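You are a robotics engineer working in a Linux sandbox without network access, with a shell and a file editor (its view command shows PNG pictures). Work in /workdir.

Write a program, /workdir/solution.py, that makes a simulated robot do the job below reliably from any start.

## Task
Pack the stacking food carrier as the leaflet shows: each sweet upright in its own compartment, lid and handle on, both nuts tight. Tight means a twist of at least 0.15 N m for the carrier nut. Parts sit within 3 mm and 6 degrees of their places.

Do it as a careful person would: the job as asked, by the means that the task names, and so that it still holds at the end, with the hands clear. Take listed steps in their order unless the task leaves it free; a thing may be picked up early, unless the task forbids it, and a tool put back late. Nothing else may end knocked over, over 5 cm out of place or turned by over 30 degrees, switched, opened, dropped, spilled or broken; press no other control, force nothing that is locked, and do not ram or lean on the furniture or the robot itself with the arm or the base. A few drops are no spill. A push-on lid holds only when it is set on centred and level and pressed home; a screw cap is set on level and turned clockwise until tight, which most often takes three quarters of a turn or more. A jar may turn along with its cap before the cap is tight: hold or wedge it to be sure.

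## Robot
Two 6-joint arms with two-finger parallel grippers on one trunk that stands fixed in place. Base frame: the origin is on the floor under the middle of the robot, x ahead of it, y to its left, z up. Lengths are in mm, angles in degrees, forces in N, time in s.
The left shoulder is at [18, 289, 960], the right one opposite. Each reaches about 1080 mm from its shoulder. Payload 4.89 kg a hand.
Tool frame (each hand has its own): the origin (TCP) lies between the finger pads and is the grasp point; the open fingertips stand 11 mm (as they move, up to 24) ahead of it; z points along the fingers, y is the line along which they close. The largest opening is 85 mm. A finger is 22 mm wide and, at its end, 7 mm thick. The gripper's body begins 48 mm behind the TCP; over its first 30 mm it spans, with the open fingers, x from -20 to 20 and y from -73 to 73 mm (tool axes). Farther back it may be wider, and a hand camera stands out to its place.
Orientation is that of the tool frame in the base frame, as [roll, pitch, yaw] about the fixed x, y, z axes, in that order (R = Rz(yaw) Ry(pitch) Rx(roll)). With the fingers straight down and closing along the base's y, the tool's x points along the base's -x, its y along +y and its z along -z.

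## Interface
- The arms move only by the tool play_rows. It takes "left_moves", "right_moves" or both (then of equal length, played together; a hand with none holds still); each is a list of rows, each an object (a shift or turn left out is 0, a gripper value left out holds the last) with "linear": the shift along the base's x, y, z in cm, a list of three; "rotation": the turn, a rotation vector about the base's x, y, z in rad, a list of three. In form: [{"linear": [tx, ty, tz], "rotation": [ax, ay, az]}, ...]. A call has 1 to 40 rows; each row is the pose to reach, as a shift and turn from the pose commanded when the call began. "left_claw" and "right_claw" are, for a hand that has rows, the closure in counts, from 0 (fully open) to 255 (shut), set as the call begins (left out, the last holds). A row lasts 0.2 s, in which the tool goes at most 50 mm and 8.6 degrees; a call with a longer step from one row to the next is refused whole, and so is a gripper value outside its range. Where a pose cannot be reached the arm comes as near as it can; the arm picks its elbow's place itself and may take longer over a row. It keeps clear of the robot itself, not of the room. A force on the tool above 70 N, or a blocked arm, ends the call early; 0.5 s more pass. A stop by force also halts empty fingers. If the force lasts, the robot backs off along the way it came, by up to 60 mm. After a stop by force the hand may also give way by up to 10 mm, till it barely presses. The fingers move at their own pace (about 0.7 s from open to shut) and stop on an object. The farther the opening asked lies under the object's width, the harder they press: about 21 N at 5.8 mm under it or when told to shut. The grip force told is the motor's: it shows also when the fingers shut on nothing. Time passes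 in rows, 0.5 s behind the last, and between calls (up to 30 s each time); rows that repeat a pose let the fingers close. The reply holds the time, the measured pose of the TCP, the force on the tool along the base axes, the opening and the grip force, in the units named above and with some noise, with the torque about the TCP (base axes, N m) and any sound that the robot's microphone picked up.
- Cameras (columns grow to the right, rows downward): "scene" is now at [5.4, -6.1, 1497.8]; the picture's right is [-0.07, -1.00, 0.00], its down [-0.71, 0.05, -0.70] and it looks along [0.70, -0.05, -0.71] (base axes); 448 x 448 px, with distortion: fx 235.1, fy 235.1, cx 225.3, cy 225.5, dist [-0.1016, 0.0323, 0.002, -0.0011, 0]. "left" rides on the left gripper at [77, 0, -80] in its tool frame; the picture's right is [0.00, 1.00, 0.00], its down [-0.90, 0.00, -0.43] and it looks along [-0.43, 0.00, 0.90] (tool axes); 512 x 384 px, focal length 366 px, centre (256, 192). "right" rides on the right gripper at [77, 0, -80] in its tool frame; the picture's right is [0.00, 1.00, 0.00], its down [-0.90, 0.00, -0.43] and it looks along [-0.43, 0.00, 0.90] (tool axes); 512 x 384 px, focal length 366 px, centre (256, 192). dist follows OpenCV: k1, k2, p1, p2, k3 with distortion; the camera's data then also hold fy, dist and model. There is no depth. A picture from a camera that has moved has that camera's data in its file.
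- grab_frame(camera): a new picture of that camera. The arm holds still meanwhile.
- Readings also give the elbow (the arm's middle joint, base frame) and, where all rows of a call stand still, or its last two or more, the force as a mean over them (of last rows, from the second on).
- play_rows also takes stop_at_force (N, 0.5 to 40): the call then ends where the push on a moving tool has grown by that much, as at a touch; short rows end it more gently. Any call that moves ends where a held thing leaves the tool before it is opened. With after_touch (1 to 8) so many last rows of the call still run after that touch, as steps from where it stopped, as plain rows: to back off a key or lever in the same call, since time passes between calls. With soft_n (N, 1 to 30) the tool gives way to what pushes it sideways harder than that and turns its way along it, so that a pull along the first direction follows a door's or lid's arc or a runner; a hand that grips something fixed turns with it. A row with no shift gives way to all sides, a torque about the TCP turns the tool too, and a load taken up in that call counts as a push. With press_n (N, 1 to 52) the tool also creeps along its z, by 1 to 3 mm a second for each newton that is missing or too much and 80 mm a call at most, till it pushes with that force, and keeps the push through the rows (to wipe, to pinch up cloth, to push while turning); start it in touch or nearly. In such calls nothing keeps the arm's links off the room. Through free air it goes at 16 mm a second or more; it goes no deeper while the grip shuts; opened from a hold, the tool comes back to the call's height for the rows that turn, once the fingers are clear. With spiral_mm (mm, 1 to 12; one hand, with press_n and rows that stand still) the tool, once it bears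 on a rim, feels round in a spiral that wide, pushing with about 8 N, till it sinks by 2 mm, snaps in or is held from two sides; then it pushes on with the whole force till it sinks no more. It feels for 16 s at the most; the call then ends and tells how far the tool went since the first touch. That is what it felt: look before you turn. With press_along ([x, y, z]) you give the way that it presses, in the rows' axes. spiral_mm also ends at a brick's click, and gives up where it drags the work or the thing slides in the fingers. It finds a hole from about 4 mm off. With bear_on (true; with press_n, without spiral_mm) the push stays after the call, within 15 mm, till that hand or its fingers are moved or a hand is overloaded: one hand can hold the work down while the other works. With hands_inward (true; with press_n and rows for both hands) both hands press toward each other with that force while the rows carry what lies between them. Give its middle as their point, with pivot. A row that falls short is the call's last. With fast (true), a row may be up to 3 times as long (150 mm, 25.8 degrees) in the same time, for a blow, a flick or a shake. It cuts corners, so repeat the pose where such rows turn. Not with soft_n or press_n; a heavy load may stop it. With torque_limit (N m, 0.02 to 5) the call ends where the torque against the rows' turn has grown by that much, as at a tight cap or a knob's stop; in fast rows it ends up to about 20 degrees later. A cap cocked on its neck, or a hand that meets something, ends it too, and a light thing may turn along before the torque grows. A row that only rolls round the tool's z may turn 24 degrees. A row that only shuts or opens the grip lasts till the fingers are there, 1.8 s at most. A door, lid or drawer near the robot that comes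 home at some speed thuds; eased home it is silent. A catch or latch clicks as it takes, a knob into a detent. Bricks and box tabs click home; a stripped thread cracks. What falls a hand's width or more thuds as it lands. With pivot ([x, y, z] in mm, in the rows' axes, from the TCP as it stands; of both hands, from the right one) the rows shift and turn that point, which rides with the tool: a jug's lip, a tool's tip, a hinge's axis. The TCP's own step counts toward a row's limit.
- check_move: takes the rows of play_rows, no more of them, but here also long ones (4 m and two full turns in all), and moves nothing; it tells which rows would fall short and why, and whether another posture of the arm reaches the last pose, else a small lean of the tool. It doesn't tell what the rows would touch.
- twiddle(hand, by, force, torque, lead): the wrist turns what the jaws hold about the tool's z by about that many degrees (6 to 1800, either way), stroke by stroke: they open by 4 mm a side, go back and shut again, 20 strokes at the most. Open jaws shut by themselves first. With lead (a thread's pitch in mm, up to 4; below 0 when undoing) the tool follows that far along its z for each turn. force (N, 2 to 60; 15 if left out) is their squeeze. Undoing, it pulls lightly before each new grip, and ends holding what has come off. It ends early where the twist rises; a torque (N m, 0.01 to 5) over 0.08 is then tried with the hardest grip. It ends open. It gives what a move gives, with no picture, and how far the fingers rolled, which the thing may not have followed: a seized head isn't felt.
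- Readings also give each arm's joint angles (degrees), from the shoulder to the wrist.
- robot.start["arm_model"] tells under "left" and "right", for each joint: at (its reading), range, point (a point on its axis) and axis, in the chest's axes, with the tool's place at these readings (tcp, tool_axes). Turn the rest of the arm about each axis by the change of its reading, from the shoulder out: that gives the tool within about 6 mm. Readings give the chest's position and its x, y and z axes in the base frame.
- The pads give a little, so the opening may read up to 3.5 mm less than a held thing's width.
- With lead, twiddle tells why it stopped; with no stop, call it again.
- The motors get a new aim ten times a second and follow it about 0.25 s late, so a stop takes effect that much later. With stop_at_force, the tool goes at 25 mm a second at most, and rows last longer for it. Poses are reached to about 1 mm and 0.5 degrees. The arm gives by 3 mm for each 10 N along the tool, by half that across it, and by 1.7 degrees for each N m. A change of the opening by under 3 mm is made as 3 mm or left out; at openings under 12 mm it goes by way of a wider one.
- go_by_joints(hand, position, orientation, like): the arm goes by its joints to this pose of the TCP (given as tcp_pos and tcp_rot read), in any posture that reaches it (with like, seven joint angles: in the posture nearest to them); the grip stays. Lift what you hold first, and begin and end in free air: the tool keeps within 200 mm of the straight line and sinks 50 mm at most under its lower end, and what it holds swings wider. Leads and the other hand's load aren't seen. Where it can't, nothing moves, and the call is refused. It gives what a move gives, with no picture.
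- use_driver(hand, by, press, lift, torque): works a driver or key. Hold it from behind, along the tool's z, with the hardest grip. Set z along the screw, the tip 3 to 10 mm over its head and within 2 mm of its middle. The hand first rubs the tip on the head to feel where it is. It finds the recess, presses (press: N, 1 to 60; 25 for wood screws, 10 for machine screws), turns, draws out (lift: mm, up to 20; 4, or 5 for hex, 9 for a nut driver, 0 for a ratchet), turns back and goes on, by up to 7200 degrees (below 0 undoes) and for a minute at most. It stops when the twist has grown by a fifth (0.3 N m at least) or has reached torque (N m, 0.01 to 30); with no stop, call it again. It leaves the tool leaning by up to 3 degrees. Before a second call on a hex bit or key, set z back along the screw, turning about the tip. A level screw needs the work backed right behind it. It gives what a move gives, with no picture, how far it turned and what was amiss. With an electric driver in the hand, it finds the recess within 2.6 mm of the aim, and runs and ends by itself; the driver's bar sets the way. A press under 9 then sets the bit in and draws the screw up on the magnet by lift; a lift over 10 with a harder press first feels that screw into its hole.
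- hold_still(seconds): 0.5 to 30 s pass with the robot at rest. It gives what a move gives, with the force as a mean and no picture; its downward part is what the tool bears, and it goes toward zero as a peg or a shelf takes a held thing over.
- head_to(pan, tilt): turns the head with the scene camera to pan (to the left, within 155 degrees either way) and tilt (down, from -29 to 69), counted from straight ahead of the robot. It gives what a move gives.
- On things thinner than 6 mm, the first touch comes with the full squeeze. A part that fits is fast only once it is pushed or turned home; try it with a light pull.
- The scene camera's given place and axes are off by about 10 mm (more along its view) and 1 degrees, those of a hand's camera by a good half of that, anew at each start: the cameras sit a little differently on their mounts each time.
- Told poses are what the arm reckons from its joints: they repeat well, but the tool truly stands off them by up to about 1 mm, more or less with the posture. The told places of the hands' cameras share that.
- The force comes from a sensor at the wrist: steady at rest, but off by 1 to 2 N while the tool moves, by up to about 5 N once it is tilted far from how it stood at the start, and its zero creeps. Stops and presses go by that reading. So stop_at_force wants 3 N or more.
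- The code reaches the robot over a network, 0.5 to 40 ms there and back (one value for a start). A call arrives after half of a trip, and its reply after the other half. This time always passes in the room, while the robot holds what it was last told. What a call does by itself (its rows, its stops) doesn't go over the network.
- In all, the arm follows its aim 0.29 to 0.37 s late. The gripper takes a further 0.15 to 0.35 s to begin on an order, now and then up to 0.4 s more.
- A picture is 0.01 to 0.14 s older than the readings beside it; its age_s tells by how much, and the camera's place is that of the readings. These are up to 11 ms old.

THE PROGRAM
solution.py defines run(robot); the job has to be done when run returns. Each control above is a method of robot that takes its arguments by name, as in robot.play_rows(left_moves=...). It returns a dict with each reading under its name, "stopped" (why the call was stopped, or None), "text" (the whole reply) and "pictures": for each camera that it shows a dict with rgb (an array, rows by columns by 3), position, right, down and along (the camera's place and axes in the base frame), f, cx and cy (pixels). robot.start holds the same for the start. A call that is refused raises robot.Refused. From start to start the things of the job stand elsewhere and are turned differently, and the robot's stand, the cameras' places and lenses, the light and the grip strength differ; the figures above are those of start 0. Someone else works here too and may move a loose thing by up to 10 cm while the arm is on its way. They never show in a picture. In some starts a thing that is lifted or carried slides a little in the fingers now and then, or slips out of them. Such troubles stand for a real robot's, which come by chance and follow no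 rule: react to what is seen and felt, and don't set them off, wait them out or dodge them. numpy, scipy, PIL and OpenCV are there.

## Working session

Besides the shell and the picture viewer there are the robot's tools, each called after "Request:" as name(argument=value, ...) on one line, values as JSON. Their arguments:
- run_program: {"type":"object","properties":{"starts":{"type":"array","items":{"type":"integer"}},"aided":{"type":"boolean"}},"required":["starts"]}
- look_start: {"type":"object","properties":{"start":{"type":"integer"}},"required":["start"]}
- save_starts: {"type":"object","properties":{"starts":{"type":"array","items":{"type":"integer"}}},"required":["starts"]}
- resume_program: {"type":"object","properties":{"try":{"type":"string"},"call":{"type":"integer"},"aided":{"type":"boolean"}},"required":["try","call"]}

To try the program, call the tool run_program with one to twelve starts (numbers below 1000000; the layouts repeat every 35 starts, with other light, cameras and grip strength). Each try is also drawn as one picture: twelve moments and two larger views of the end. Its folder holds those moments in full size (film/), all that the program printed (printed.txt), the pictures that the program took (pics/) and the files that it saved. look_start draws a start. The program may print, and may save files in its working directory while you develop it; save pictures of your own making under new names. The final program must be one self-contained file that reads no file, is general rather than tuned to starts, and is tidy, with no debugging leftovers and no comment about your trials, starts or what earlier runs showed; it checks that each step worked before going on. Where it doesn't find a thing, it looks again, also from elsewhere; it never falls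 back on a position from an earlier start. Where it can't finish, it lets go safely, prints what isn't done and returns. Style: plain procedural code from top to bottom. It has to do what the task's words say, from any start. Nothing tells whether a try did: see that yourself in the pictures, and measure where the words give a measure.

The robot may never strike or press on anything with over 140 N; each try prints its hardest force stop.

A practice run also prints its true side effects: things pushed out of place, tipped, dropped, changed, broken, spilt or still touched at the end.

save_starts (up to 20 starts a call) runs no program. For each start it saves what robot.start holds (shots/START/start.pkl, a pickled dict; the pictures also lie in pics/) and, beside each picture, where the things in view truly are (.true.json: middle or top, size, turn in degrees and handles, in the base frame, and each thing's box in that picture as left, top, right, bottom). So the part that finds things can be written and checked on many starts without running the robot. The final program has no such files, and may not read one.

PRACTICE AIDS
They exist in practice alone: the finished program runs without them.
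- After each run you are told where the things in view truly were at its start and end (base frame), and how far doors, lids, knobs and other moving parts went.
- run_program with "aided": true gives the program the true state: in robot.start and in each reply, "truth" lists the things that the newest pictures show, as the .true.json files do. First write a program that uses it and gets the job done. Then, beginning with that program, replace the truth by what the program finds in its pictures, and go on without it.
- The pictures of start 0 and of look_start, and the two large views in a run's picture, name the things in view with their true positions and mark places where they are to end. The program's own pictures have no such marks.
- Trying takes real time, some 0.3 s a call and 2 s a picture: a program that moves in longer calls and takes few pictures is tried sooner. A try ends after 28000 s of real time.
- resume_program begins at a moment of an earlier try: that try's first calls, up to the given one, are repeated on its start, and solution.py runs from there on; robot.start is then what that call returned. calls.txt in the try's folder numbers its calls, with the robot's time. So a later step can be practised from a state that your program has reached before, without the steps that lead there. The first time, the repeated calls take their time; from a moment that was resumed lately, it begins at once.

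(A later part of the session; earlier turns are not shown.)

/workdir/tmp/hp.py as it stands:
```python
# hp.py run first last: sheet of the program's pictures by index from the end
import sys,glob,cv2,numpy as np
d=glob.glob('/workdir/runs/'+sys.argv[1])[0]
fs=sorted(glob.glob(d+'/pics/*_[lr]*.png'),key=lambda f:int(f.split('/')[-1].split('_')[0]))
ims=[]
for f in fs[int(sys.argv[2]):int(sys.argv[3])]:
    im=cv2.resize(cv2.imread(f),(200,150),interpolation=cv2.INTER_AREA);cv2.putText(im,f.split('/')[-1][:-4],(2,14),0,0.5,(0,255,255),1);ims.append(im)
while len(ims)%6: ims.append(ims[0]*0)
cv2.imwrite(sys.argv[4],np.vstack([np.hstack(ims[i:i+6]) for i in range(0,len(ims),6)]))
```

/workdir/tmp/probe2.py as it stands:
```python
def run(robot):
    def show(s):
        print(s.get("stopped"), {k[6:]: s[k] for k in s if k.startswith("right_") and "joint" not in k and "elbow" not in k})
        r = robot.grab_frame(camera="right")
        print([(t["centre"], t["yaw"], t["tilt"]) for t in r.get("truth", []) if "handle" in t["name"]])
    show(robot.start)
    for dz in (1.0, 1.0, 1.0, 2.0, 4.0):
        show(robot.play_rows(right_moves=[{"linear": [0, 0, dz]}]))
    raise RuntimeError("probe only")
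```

Request:
resume_program(try="035_start113", call=343, aided=true)

```text
start 113: the program crashed; ended at 798 s after 11 calls; force stops 0; side effects: rt handle is still touched; picture: runs/038_start113/film.png
truly, at the start (base frame, mm): carrier frame middle [814.0, 11.0, 803.0], turned -16.0 degrees; blue carrier tin middle [754.0, 261.0, 746.0], turned -53.0 degrees; yellow carrier tin middle [772.0, 392.0, 746.0], turned -53.0 degrees; white carrier tin middle [896.0, 241.0, 746.0], turned -53.0 degrees; carrier lid middle [915.0, 372.0, 738.0], turned -98.0 degrees; carrier handle middle [966.0, -261.0, 751.0], turned -90.0 degrees; green jelly mould middle [743.0, -197.0, 738.0], turned -90.0 degrees; green jelly mould middle [743.0, -263.0, 738.0], turned -90.0 degrees; green jelly mould middle [753.0, -361.0, 738.0], turned -15.0 degrees; green jelly mould middle [806.0, -395.0, 738.0], turned 6.0 degrees; pink jelly mould middle [811.0, -197.0, 738.0], turned -90.0 degrees; pink jelly mould middle [811.0, -263.0, 738.0], turned -90.0 degrees; pink jelly mould middle [732.0, -452.0, 734.0], turned 170.0 degrees; pink jelly mould middle [868.0, -460.0, 734.0], turned 36.0 degrees; layer cake middle [888.0, -211.0, 737.0], turned -90.0 degrees; layer cake middle [888.0, -303.0, 737.0], turned -90.0 degrees
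truly, at the end (base frame, mm): carrier frame middle [768.0, 18.0, 803.0], turned -16.0 degrees; blue carrier tin middle [767.0, 17.0, 750.0], turned -15.0 degrees; yellow carrier tin middle [767.0, 18.0, 794.0], turned -16.0 degrees; white carrier tin middle [768.0, 18.0, 838.0], turned -16.0 degrees; carrier lid middle [769.0, 18.0, 868.0], turned -127.0 degrees; carrier handle middle [964.0, -259.0, 832.0], turned -90.0 degrees; brown sweets tray middle [848.0, -296.0, 726.0], turned -90.0 degrees; carrier leaflet middle [1169.0, -38.0, 853.0], turned -85.0 degrees
None {'tcp_pos': [964.6, -252.8, 783.2], 'tcp_rot': [179.8, -10.0, 90.2], 'force': [0.7, 0.3, 0.4], 'mean force': [0.75, 0.46, 0.16], 'wrist_torque': [0.02, 0.07, 0.02], 'gripper_width': 13.6, 'gripper_force': 26.9}
[([965.0, -261.0, 752.0], -90.0, 1)]
None {'tcp_pos': [964.4, -252.8, 793.2], 'tcp_rot': [179.8, -10.0, 90.2], 'force': [1.0, 0.2, -1.1], 'wrist_torque': [0.02, 0.11, 0.0], 'gripper_width': 14.1, 'gripper_force': 20.8}
[([965.0, -259.0, 752.0], -90.0, 0)]
None {'tcp_pos': [964.6, -252.9, 803.1], 'tcp_rot': [179.8, -10.0, 90.2], 'force': [1.0, 0.5, -1.2], 'wrist_torque': [-0.01, 0.12, 0.01], 'gripper_width': 14.1, 'gripper_force': 27.0}
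[([965.0, -259.0, 762.0], -90.0, 0)]
None {'tcp_pos': [964.3, -252.8, 812.9], 'tcp_rot': [179.8, -10.0, 90.2], 'force': [1.1, 0.6, -1.1], 'wrist_torque': [-0.05, 0.13, 0.0], 'gripper_width': 14.1, 'gripper_force': 26.5}
[([965.0, -259.0, 771.0], -90.0, 0)]
None {'tcp_pos': [964.4, -252.7, 832.8], 'tcp_rot': [179.8, -10.0, 90.2], 'force': [0.5, 0.9, -1.0], 'wrist_torque': [-0.07, 0.06, 0.01], 'gripper_width': 14.1, 'gripper_force': 26.9}
[([965.0, -259.0, 792.0], -90.0, 0)]
None {'tcp_pos': [964.0, -252.6, 872.8], 'tcp_rot': [179.8, -10.0, 90.2], 'force': [1.0, 0.4, -1.2], 'wrist_torque': [-0.02, 0.12, 0.02], 'gripper_width': 14.1, 'gripper_force': 27.8}
[([964.0, -259.0, 832.0], -90.0, 0)]
Traceback (most recent call last):
  File "solution.py", line 9, in run
    raise RuntimeError("probe only")
RuntimeError: probe only
```

```bash
cd /workdir && cp solution.py tmp/probe2.py && cp final_034.py solution.py && python tmp/hp.py 038_start113 0 12 tmp/a.png && ls runs/038_start113/pics
```

```text
390_right.json
390_right.png
392_right.json
392_right.png
394_right.json
394_right.png
396_right.json
396_right.png
398_right.json
398_right.png
400_right.json
400_right.png
```

```bash
cd /workdir && cmp solution.py final_034.py && echo same
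```

```text
same
```

Request:
run_program(starts=[126,128,129,131,133,134,135,136,137,138,139])

```text
start 126: the program ran to its end; ended at 1181 s after 538 calls; force stops 0; side effects: none; picture: runs/039_start126/film.png
truly, at the start (base frame, mm): carrier frame middle [708.0, 53.0, 803.0], turned 179.0 degrees; blue carrier tin middle [671.0, 288.0, 746.0], turned -63.0 degrees; yellow carrier tin middle [712.0, 413.0, 746.0], turned -63.0 degrees; white carrier tin middle [807.0, 243.0, 746.0], turned -63.0 degrees; carrier lid middle [849.0, 368.0, 738.0], turned -108.0 degrees; carrier handle middle [866.0, -211.0, 751.0], turned -90.0 degrees; green jelly mould middle [643.0, -147.0, 738.0], turned -90.0 degrees; green jelly mould middle [824.0, -280.0, 738.0], turned 95.0 degrees; green jelly mould middle [643.0, -279.0, 738.0], turned -90.0 degrees; green jelly mould middle [623.0, -225.0, 738.0], turned 170.0 degrees; pink jelly mould middle [711.0, -147.0, 738.0], turned -90.0 degrees; pink jelly mould middle [630.0, -349.0, 738.0], turned 18.0 degrees; pink jelly mould middle [888.0, -417.0, 734.0], turned -168.0 degrees; pink jelly mould middle [736.0, -405.0, 734.0], turned -122.0 degrees; layer cake middle [788.0, -161.0, 737.0], turned -90.0 degrees; layer cake middle [731.0, -329.0, 737.0], turned 172.0 degrees
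truly, at the end (base frame, mm): carrier frame middle [710.0, 52.0, 803.0], turned 179.0 degrees; blue carrier tin middle [710.0, 52.0, 750.0], turned -1.0 degrees; yellow carrier tin middle [710.0, 51.0, 794.0], turned 179.0 degrees; white carrier tin middle [710.0, 52.0, 838.0], turned -1.0 degrees; carrier lid middle [711.0, 51.0, 868.0], turned -137.0 degrees; carrier handle middle [711.0, 53.0, 891.0], turned 179.0 degrees; carrier nut middle [639.0, 53.0, 877.0], turned -67.0 degrees
The carrier is packed and both nuts are tight.

start 128: the program ran to its end; ended at 1224 s after 528 calls; force stops 0; side effects: none; picture: runs/039_start128/film.png
truly, at the start (base frame, mm): carrier frame middle [694.0, -46.0, 803.0], turned -39.0 degrees; blue carrier tin middle [709.0, 230.0, 746.0], turned -56.0 degrees; yellow carrier tin middle [733.0, 360.0, 746.0], turned -56.0 degrees; white carrier tin middle [850.0, 203.0, 746.0], turned -56.0 degrees; carrier lid middle [875.0, 333.0, 738.0], turned -101.0 degrees; carrier handle middle [866.0, -311.0, 751.0], turned -90.0 degrees; green jelly mould middle [643.0, -247.0, 738.0], turned -90.0 degrees; green jelly mould middle [643.0, -313.0, 738.0], turned -90.0 degrees; green jelly mould middle [713.0, -452.0, 738.0], turned 65.0 degrees; green jelly mould middle [643.0, -445.0, 738.0], turned -90.0 degrees; pink jelly mould middle [711.0, -247.0, 738.0], turned -90.0 degrees; pink jelly mould middle [711.0, -313.0, 738.0], turned -90.0 degrees; pink jelly mould middle [863.0, -450.0, 738.0], turned 2.0 degrees; pink jelly mould middle [778.0, -509.0, 734.0], turned -19.0 degrees; layer cake middle [788.0, -261.0, 737.0], turned -90.0 degrees; layer cake middle [879.0, -506.0, 733.0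], turned -166.0 degrees
truly, at the end (base frame, mm): carrier frame middle [690.0, -53.0, 803.0], turned -47.0 degrees; blue carrier tin middle [690.0, -53.0, 750.0], turned -47.0 degrees; yellow carrier tin middle [690.0, -52.0, 794.0], turned -47.0 degrees; white carrier tin middle [690.0, -52.0, 838.0], turned -47.0 degrees; carrier lid middle [690.0, -52.0, 868.0], turned -130.0 degrees; carrier handle middle [690.0, -52.0, 891.0], turned -47.0 degrees; carrier nut middle [738.0, -105.0, 876.0], turned -132.0 degrees; carrier nut middle [641.0, -1.0, 877.0], turned -144.0 degrees; brown sweets tray middle [748.0, -346.0, 726.0], turned -90.0 degrees
The carrier is packed and both nuts are tight.

start 129: the program ran to its end; ended at 1273 s after 547 calls; force stops 0; side effects: none; picture: runs/039_start129/film.png
truly, at the start (base frame, mm): carrier frame middle [828.0, 39.0, 803.0], turned 7.0 degrees; blue carrier tin middle [725.0, 249.0, 746.0], turned -33.0 degrees; yellow carrier tin middle [697.0, 378.0, 746.0], turned -33.0 degrees; white carrier tin middle [866.0, 279.0, 746.0], turned -33.0 degrees; carrier lid middle [838.0, 408.0, 738.0], turned -78.0 degrees; carrier handle middle [866.0, -161.0, 751.0], turned -90.0 degrees; green jelly mould middle [643.0, -97.0, 738.0], turned -90.0 degrees; green jelly mould middle [617.0, -163.0, 738.0], turned 106.0 degrees; green jelly mould middle [681.0, -350.0, 734.0], turned 13.0 degrees; green jelly mould middle [628.0, -248.0, 738.0], turned -179.0 degrees; pink jelly mould middle [711.0, -97.0, 738.0], turned -90.0 degrees; pink jelly mould middle [792.0, -360.0, 734.0], turned -28.0 degrees; pink jelly mould middle [730.0, -173.0, 738.0], turned 150.0 degrees; pink jelly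 mould middle [727.0, -284.0, 738.0], turned 104.0 degrees; layer cake middle [788.0, -111.0, 737.0], turned -90.0 degrees; layer cake middle [806.0, -258.0, 737.0], turned -96.0 degrees
truly, at the end (base frame, mm): carrier frame middle [734.0, 27.0, 803.0], turned -2.0 degrees; blue carrier tin middle [734.0, 27.0, 750.0], turned -2.0 degrees; yellow carrier tin middle [734.0, 26.0, 794.0], turned -2.0 degrees; white carrier tin middle [734.0, 26.0, 838.0], turned -2.0 degrees; carrier lid middle [735.0, 26.0, 868.0], turned -123.0 degrees; carrier handle middle [734.0, 27.0, 891.0], turned 178.0 degrees; carrier nut middle [663.0, 30.0, 877.0], turned 82.0 degrees
The carrier is packed and both nuts are tight.

start 131: the program ran to its end; ended at 1187 s after 517 calls; force stops 0; side effects: none; picture: runs/039_start131/film.png
truly, at the start (base frame, mm): carrier frame middle [796.0, -38.0, 803.0], turned -20.0 degrees; blue carrier tin middle [712.0, 227.0, 746.0], turned -45.0 degrees; yellow carrier tin middle [712.0, 359.0, 746.0], turned -45.0 degrees; white carrier tin middle [856.0, 227.0, 746.0], turned -45.0 degrees; carrier lid middle [856.0, 359.0, 738.0], turned -90.0 degrees; carrier handle middle [848.0, -289.0, 751.0], turned 90.0 degrees; green jelly mould middle [637.0, -190.0, 738.0], turned -89.0 degrees; green jelly mould middle [662.0, -462.0, 734.0], turned 126.0 degrees; green jelly mould middle [616.0, -261.0, 738.0], turned 1.0 degrees; green jelly mould middle [668.0, -384.0, 738.0], turned 96.0 degrees; pink jelly mould middle [705.0, -189.0, 738.0], turned -89.0 degrees; pink jelly mould middle [706.0, -255.0, 738.0], turned -89.0 degrees; pink jelly mould middle [694.0, -308.0, 738.0], turned -101.0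 degrees; pink jelly mould middle [772.0, -458.0, 734.0], turned -139.0 degrees; layer cake middle [782.0, -201.0, 737.0], turned -89.0 degrees; layer cake middle [773.0, -298.0, 737.0], turned 136.0 degrees
truly, at the end (base frame, mm): carrier frame middle [744.0, -17.0, 803.0], turned -20.0 degrees; blue carrier tin middle [744.0, -18.0, 750.0], turned -21.0 degrees; yellow carrier tin middle [744.0, -17.0, 794.0], turned -20.0 degrees; white carrier tin middle [745.0, -17.0, 838.0], turned -20.0 degrees; carrier lid middle [745.0, -17.0, 868.0], turned -108.0 degrees; carrier handle middle [744.0, -17.0, 891.0], turned 160.0 degrees
The carrier is packed and both nuts are tight.

start 133: the program ran to its end; ended at 1222 s after 513 calls; force stops 0; side effects: none; picture: runs/039_start133/film.png
truly, at the start (base frame, mm): carrier frame middle [825.0, 1.0, 803.0], turned 0.0 degrees; blue carrier tin middle [824.0, 185.0, 746.0], turned -31.0 degrees; yellow carrier tin middle [792.0, 314.0, 746.0], turned -31.0 degrees; white carrier tin middle [963.0, 220.0, 746.0], turned -31.0 degrees; carrier lid middle [932.0, 348.0, 738.0], turned -76.0 degrees; carrier handle middle [968.0, -249.0, 751.0], turned 86.0 degrees; green jelly mould middle [743.0, -147.0, 738.0], turned -90.0 degrees; green jelly mould middle [717.0, -218.0, 738.0], turned -138.0 degrees; green jelly mould middle [884.0, -413.0, 734.0], turned -173.0 degrees; green jelly mould middle [729.0, -301.0, 738.0], turned -10.0 degrees; pink jelly mould middle [811.0, -147.0, 738.0], turned -90.0 degrees; pink jelly mould middle [811.0, -213.0, 738.0], turned -90.0 degrees; pink jelly mould middle [808.0, -307.0, 738.0], turned 44.0 degrees; pink jelly mould middle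 [720.0, -409.0, 734.0], turned -116.0 degrees; layer cake middle [888.0, -161.0, 737.0], turned -90.0 degrees; layer cake middle [888.0, -253.0, 737.0], turned -90.0 degrees
truly, at the end (base frame, mm): carrier frame middle [790.0, -37.0, 803.0], turned -1.0 degrees; blue carrier tin middle [789.0, -37.0, 750.0], turned -1.0 degrees; yellow carrier tin middle [789.0, -37.0, 794.0], turned -1.0 degrees; white carrier tin middle [789.0, -36.0, 838.0], turned -1.0 degrees; carrier lid middle [789.0, -36.0, 868.0], turned -105.0 degrees; carrier handle middle [789.0, -37.0, 891.0], turned -1.0 degrees; carrier nut middle [719.0, -36.0, 877.0], turned -124.0 degrees
The carrier is packed and both nuts are tight.

start 134: the program ran to its end; ended at 1357 s after 573 calls; force stops 0; side effects: none; picture: runs/039_start134/film.png
truly, at the start (base frame, mm): carrier frame middle [879.0, 21.0, 803.0], turned -153.0 degrees; blue carrier tin middle [820.0, 246.0, 746.0], turned -41.0 degrees; yellow carrier tin middle [810.0, 378.0, 746.0], turned -41.0 degrees; white carrier tin middle [964.0, 257.0, 746.0], turned -41.0 degrees; carrier lid middle [954.0, 389.0, 738.0], turned -86.0 degrees; carrier handle middle [966.0, -261.0, 751.0], turned -90.0 degrees; green jelly mould middle [743.0, -197.0, 738.0], turned -90.0 degrees; green jelly mould middle [743.0, -263.0, 738.0], turned -90.0 degrees; green jelly mould middle [761.0, -405.0, 738.0], turned 6.0 degrees; green jelly mould middle [800.0, -461.0, 734.0], turned -2.0 degrees; pink jelly mould middle [811.0, -197.0, 738.0], turned -90.0 degrees; pink jelly mould middle [724.0, -336.0, 738.0], turned -98.0 degrees; pink jelly mould middle [859.0, -461.0, 734.0], turned -115.0 degrees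; pink jelly mould middle [785.0, -325.0, 738.0], turned 148.0 degrees; layer cake middle [888.0, -211.0, 737.0], turned -90.0 degrees; layer cake middle [875.0, -315.0, 737.0], turned 57.0 degrees
truly, at the end (base frame, mm): carrier frame middle [805.0, -28.0, 803.0], turned 178.0 degrees; blue carrier tin middle [805.0, -28.0, 750.0], turned -2.0 degrees; yellow carrier tin middle [804.0, -29.0, 794.0], turned -2.0 degrees; white carrier tin middle [804.0, -28.0, 838.0], turned -1.0 degrees; carrier lid middle [804.0, -29.0, 868.0], turned -145.0 degrees; carrier handle middle [804.0, -28.0, 891.0], turned 178.0 degrees; carrier nut middle [734.0, -25.0, 877.0], turned -105.0 degrees; carrier nut middle [875.0, -30.0, 877.0], turned 27.0 degrees
Trouble: the fingers missed the pink jelly.
The carrier is packed and both nuts are tight.

start 135: the program ran to its end; ended at 1223 s after 531 calls; force stops 0; side effects: none; picture: runs/039_start135/film.png
truly, at the start (base frame, mm): carrier frame middle [793.0, 24.0, 803.0], turned -19.0 degrees; blue carrier tin middle [798.0, 219.0, 746.0], turned -40.0 degrees; yellow carrier tin middle [786.0, 351.0, 746.0], turned -40.0 degrees; white carrier tin middle [941.0, 233.0, 746.0], turned -40.0 degrees; carrier lid middle [929.0, 364.0, 738.0], turned -85.0 degrees; carrier handle middle [941.0, -273.0, 751.0], turned 95.0 degrees; green jelly mould middle [748.0, -175.0, 738.0], turned -94.0 degrees; green jelly mould middle [873.0, -374.0, 738.0], turned -92.0 degrees; green jelly mould middle [714.0, -318.0, 738.0], turned 91.0 degrees; green jelly mould middle [741.0, -382.0, 738.0], turned -159.0 degrees; pink jelly mould middle [816.0, -181.0, 738.0], turned -94.0 degrees; pink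 jelly mould middle [811.0, -246.0, 738.0], turned -94.0 degrees; pink jelly mould middle [772.0, -303.0, 738.0], turned -108.0 degrees; pink jelly mould middle [964.0, -408.0, 738.0], turned 10.0 degrees; layer cake middle [892.0, -201.0, 737.0], turned -94.0 degrees; layer cake middle [885.0, -292.0, 737.0], turned -94.0 degrees
truly, at the end (base frame, mm): carrier frame middle [786.0, 11.0, 803.0], turned -7.0 degrees; blue carrier tin middle [786.0, 11.0, 750.0], turned -8.0 degrees; yellow carrier tin middle [786.0, 11.0, 794.0], turned -7.0 degrees; white carrier tin middle [785.0, 11.0, 838.0], turned -7.0 degrees; carrier lid middle [785.0, 10.0, 868.0], turned -104.0 degrees; carrier handle middle [786.0, 11.0, 891.0], turned 173.0 degrees; carrier nut middle [715.0, 20.0, 877.0], turned 54.0 degrees
The carrier is packed and both nuts are tight.

start 136: the program ran to its end; ended at 1257 s after 576 calls; force stops 0; side effects: none; picture: runs/039_start136/film.png
truly, at the start (base frame, mm): carrier frame middle [825.0, -92.0, 803.0], turned -17.0 degrees; blue carrier tin middle [675.0, 165.0, 746.0], turned -48.0 degrees; yellow carrier tin middle [681.0, 297.0, 746.0], turned -48.0 degrees; white carrier tin middle [819.0, 158.0, 746.0], turned -48.0 degrees; carrier lid middle [825.0, 290.0, 738.0], turned -93.0 degrees; carrier handle middle [881.0, -324.0, 751.0], turned 92.0 degrees; green jelly mould middle [643.0, -247.0, 738.0], turned -90.0 degrees; green jelly mould middle [651.0, -461.0, 738.0], turned 51.0 degrees; green jelly mould middle [643.0, -379.0, 738.0], turned -90.0 degrees; green jelly mould middle [699.0, -368.0, 738.0], turned -115.0 degrees; pink jelly mould middle [711.0, -247.0, 738.0], turned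 -90.0 degrees; pink jelly mould middle [711.0, -313.0, 738.0], turned -90.0 degrees; pink jelly mould middle [761.0, -331.0, 738.0], turned 85.0 degrees; pink jelly mould middle [711.0, -445.0, 738.0], turned -90.0 degrees; layer cake middle [788.0, -261.0, 737.0], turned -90.0 degrees; layer cake middle [781.0, -389.0, 737.0], turned 180.0 degrees
truly, at the end (base frame, mm): carrier frame middle [748.0, -17.0, 803.0], turned -21.0 degrees; blue carrier tin middle [748.0, -17.0, 750.0], turned -20.0 degrees; yellow carrier tin middle [749.0, -16.0, 794.0], turned -20.0 degrees; white carrier tin middle [747.0, -17.0, 838.0], turned -21.0 degrees; carrier lid middle [747.0, -18.0, 868.0], turned -112.0 degrees; carrier handle middle [748.0, -17.0, 891.0], turned 159.0 degrees; carrier nut middle [682.0, 8.0, 877.0], turned -172.0 degrees; carrier nut middle [814.0, -42.0, 877.0], turned 84.0 degrees; brown sweets tray middle [748.0, -346.0, 726.0], turned -90.0 degrees
The carrier is packed and both nuts are tight.

start 137: the program ran to its end; ended at 1240 s after 536 calls; force stops 0; side effects: none; picture: runs/039_start137/film.png
truly, at the start (base frame, mm): carrier frame middle [905.0, -66.0, 803.0], turned -52.0 degrees; blue carrier tin middle [776.0, 176.0, 746.0], turned -38.0 degrees; yellow carrier tin middle [759.0, 307.0, 746.0], turned -38.0 degrees; white carrier tin middle [918.0, 193.0, 746.0], turned -38.0 degrees; carrier lid middle [902.0, 324.0, 738.0], turned -83.0 degrees; carrier handle middle [892.0, -347.0, 751.0], turned -88.0 degrees; green jelly mould middle [693.0, -247.0, 738.0], turned -90.0 degrees; green jelly mould middle [693.0, -313.0, 738.0], turned -90.0 degrees; green jelly mould middle [770.0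, -319.0, 738.0], turned 40.0 degrees; green jelly mould middle [693.0, -445.0, 738.0], turned -90.0 degrees; pink jelly mould middle [761.0, -247.0, 738.0], turned -90.0 degrees; pink jelly mould middle [818.0, -423.0, 738.0], turned -147.0 degrees; pink jelly mould middle [761.0, -379.0, 738.0], turned -90.0 degrees; pink jelly mould middle [691.0, -507.0, 734.0], turned -111.0 degrees; layer cake middle [838.0, -261.0, 737.0], turned -90.0 degrees; layer cake middle [838.0, -353.0, 737.0], turned -90.0 degrees
truly, at the end (base frame, mm): carrier frame middle [753.0, -12.0, 803.0], turned -57.0 degrees; blue carrier tin middle [753.0, -12.0, 750.0], turned -57.0 degrees; yellow carrier tin middle [753.0, -11.0, 794.0], turned -57.0 degrees; white carrier tin middle [753.0, -11.0, 838.0], turned -57.0 degrees; carrier lid middle [753.0, -11.0, 868.0], turned -108.0 degrees; carrier handle middle [753.0, -11.0, 891.0], turned -58.0 degrees; carrier nut middle [715.0, 48.0, 877.0], turned -49.0 degrees; carrier nut middle [791.0, -71.0, 877.0], turned 104.0 degrees
The carrier is packed and both nuts are tight.

start 138: the program ran to its end; ended at 1335 s after 564 calls; force stops 0; side effects: none; picture: runs/039_start138/film.png
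truly, at the start (base frame, mm): carrier frame middle [718.0, -1.0, 803.0], turned -67.0 degrees; blue carrier tin middle [666.0, 236.0, 746.0], turned -54.0 degrees; yellow carrier tin middle [687.0, 366.0, 746.0], turned -54.0 degrees; white carrier tin middle [808.0, 213.0, 746.0], turned -54.0 degrees; carrier lid middle [829.0, 343.0, 738.0], turned -99.0 degrees; carrier handle middle [866.0, -261.0, 751.0], turned -90.0 degrees; green jelly mould middle [643.0, -197.0, 738.0], turned -90.0 degrees; green jelly mould middle [623.0, -260.0, 738.0], turned 144.0 degrees; green jelly mould middle [643.0, -329.0, 738.0], turned -90.0 degrees; green jelly mould middle [863.0, -393.0, 738.0], turned -145.0 degrees; pink jelly mould middle [711.0, -197.0, 738.0], turned -90.0 degrees; pink jelly mould middle [711.0, -263.0, 738.0], turned -90.0 degrees; pink jelly mould middle [637.0, -464.0, 734.0], turned -113.0 degrees; pink jelly mould middle [627.0, -386.0, 738.0], turned 122.0 degrees; layer cake middle [788.0, -211.0, 737.0], turned -90.0 degrees; layer cake middle [771.0, -326.0, 737.0], turned -58.0 degrees
truly, at the end (base frame, mm): carrier frame middle [716.0, -1.0, 803.0], turned -67.0 degrees; blue carrier tin middle [716.0, -1.0, 750.0], turned -66.0 degrees; yellow carrier tin middle [716.0, -2.0, 794.0], turned -67.0 degrees; white carrier tin middle [716.0, -1.0, 838.0], turned -67.0 degrees; carrier lid middle [716.0, -2.0, 868.0], turned -118.0 degrees; carrier handle middle [717.0, -1.0, 891.0], turned 113.0 degrees; carrier nut middle [688.0, 64.0, 877.0], turned 73.0 degrees; carrier nut middle [744.0, -66.0, 877.0], turned -63.0 degrees
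Trouble: the fingers missed the pink jelly.
The carrier is packed and both nuts are tight.

start 139: the program ran to its end; ended at 1214 s after 523 calls; force stops 0; side effects: none; picture: runs/039_start139/film.png
truly, at the start (base frame, mm): carrier frame middle [849.0, -90.0, 803.0], turned 28.0 degrees; blue carrier tin middle [759.0, 212.0, 746.0], turned -55.0 degrees; yellow carrier tin middle [783.0, 342.0, 746.0], turned -55.0 degrees; white carrier tin middle [901.0, 186.0, 746.0], turned -55.0 degrees; carrier lid middle [925.0, 316.0, 738.0], turned -100.0 degrees; carrier handle middle [966.0, -311.0, 751.0], turned -90.0 degrees; green jelly mould middle [743.0, -247.0, 738.0], turned -90.0 degrees; green jelly mould middle [768.0, -322.0, 738.0], turned 180.0 degrees; green jelly mould middle [738.0, -511.0, 734.0], turned 72.0 degrees; green jelly mould middle [893.0, -452.0, 738.0], turned 84.0 degrees; pink jelly mould middle [811.0, -247.0, 738.0], turned -90.0 degrees; pink jelly mould middle [742.0, -392.0, 738.0], turned 82.0 degrees; pink jelly mould middle [811.0, -379.0, 738.0], turned -90.0 degrees; pink jelly mould middle [829.0, -446.0, 738.0], turned 4.0 degrees; layer cake middle [888.0, -261.0, 737.0], turned -90.0 degrees; layer cake middle [888.0, -353.0, 737.0], turned -90.0 degrees
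truly, at the end (base frame, mm): carrier frame middle [775.0, -30.0, 803.0], turned 28.0 degrees; blue carrier tin middle [775.0, -30.0, 750.0], turned 28.0 degrees; yellow carrier tin middle [775.0, -31.0, 794.0], turned 27.0 degrees; white carrier tin middle [775.0, -31.0, 838.0], turned 28.0 degrees; carrier lid middle [776.0, -31.0, 868.0], turned -116.0 degrees; carrier handle middle [775.0, -29.0, 891.0], turned 28.0 degrees; carrier nut middle [712.0, -63.0, 877.0], turned -124.0 degrees; carrier nut middle [838.0, 3.0, 877.0], turned -162.0 degrees
The carrier is packed and both nuts are tight.
```

```bash
cd /workdir && python tmp/check.py '039_*' && cp tmp/a.png tmp/check039.png; cmp solution.py final_034.py && cmp solution.py runs/039_start139/solution.py && echo same; grep -H Trouble runs/03[459]_start*/printed.txt
```

```text
same
runs/034_start105/printed.txt:Trouble: the fingers missed the green jelly.
runs/034_start107/printed.txt:Trouble: the fingers missed the pink jelly.
runs/034_start110/printed.txt:Trouble: the fingers missed the nut.
runs/034_start111/printed.txt:Trouble: the fingers missed the green jelly.
runs/034_start130/printed.txt:Trouble: the fingers missed the pink jelly.
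runs/034_start132/printed.txt:Trouble: the fingers missed the pink jelly.
runs/034_start132/printed.txt:Trouble: the handle didn't come down on its place.
runs/035_start113/printed.txt:Trouble: the handle slipped.
runs/035_start115/printed.txt:Trouble: the fingers missed the pink jelly.
runs/035_start121/printed.txt:Trouble: the fingers met something at the green jelly.
runs/035_start123/printed.txt:Trouble: the handle slipped.
runs/035_start125/printed.txt:Trouble: the fingers missed the pink jelly.
runs/035_start125/printed.txt:Trouble: the handle slipped.
runs/039_start134/printed.txt:Trouble: the fingers missed the pink jelly.
runs/039_start138/printed.txt:Trouble: the fingers missed the pink jelly.
```

View /workdir/tmp/check039.png

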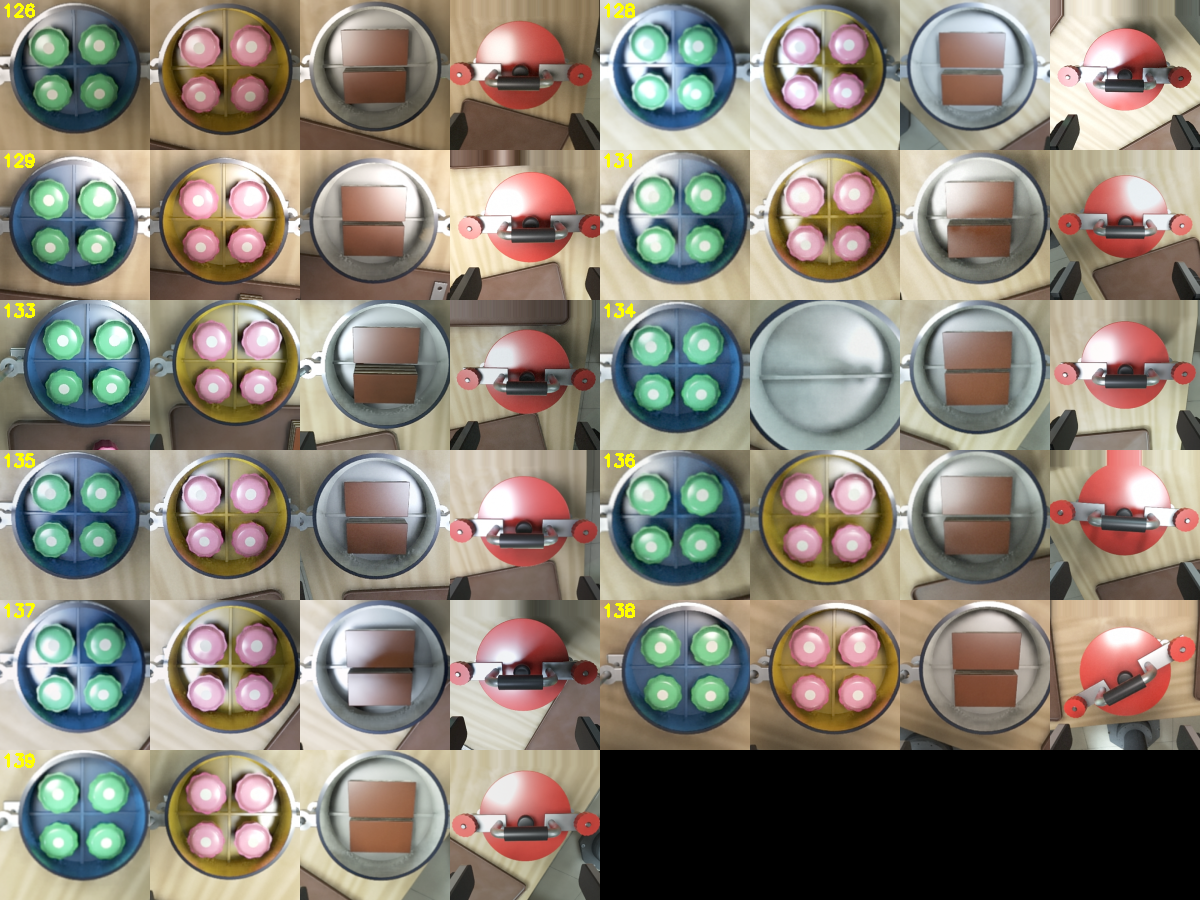

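```bash
cd /workdir && python tmp/hp.py 039_start134 -66 -42 tmp/a.png
```

```text
(no output)
```

View /workdir/tmp/a.png

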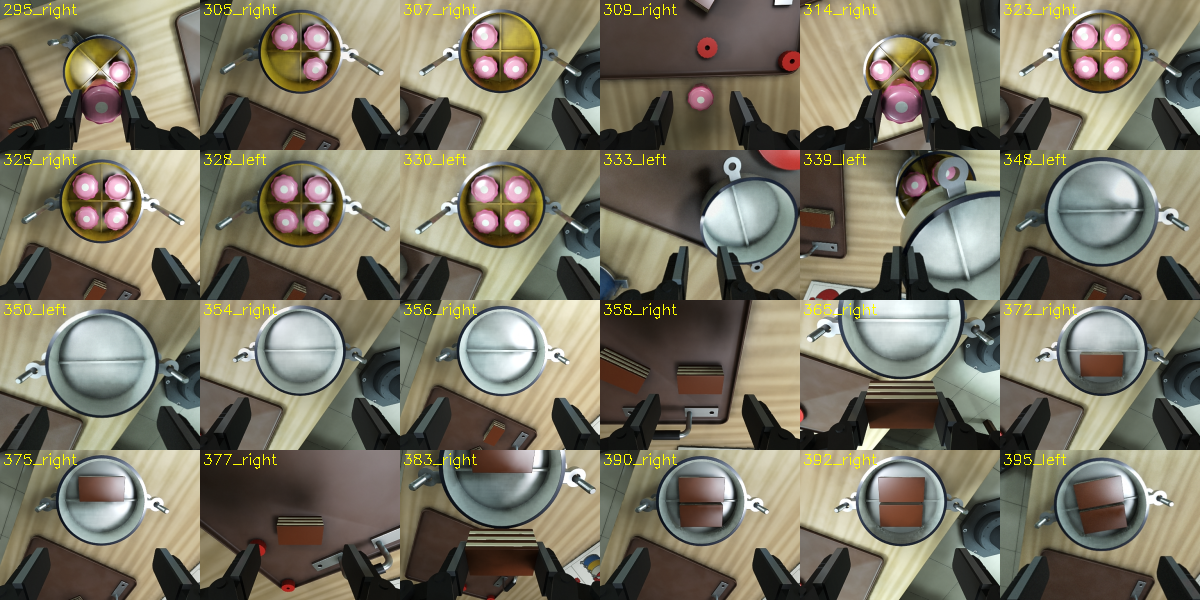

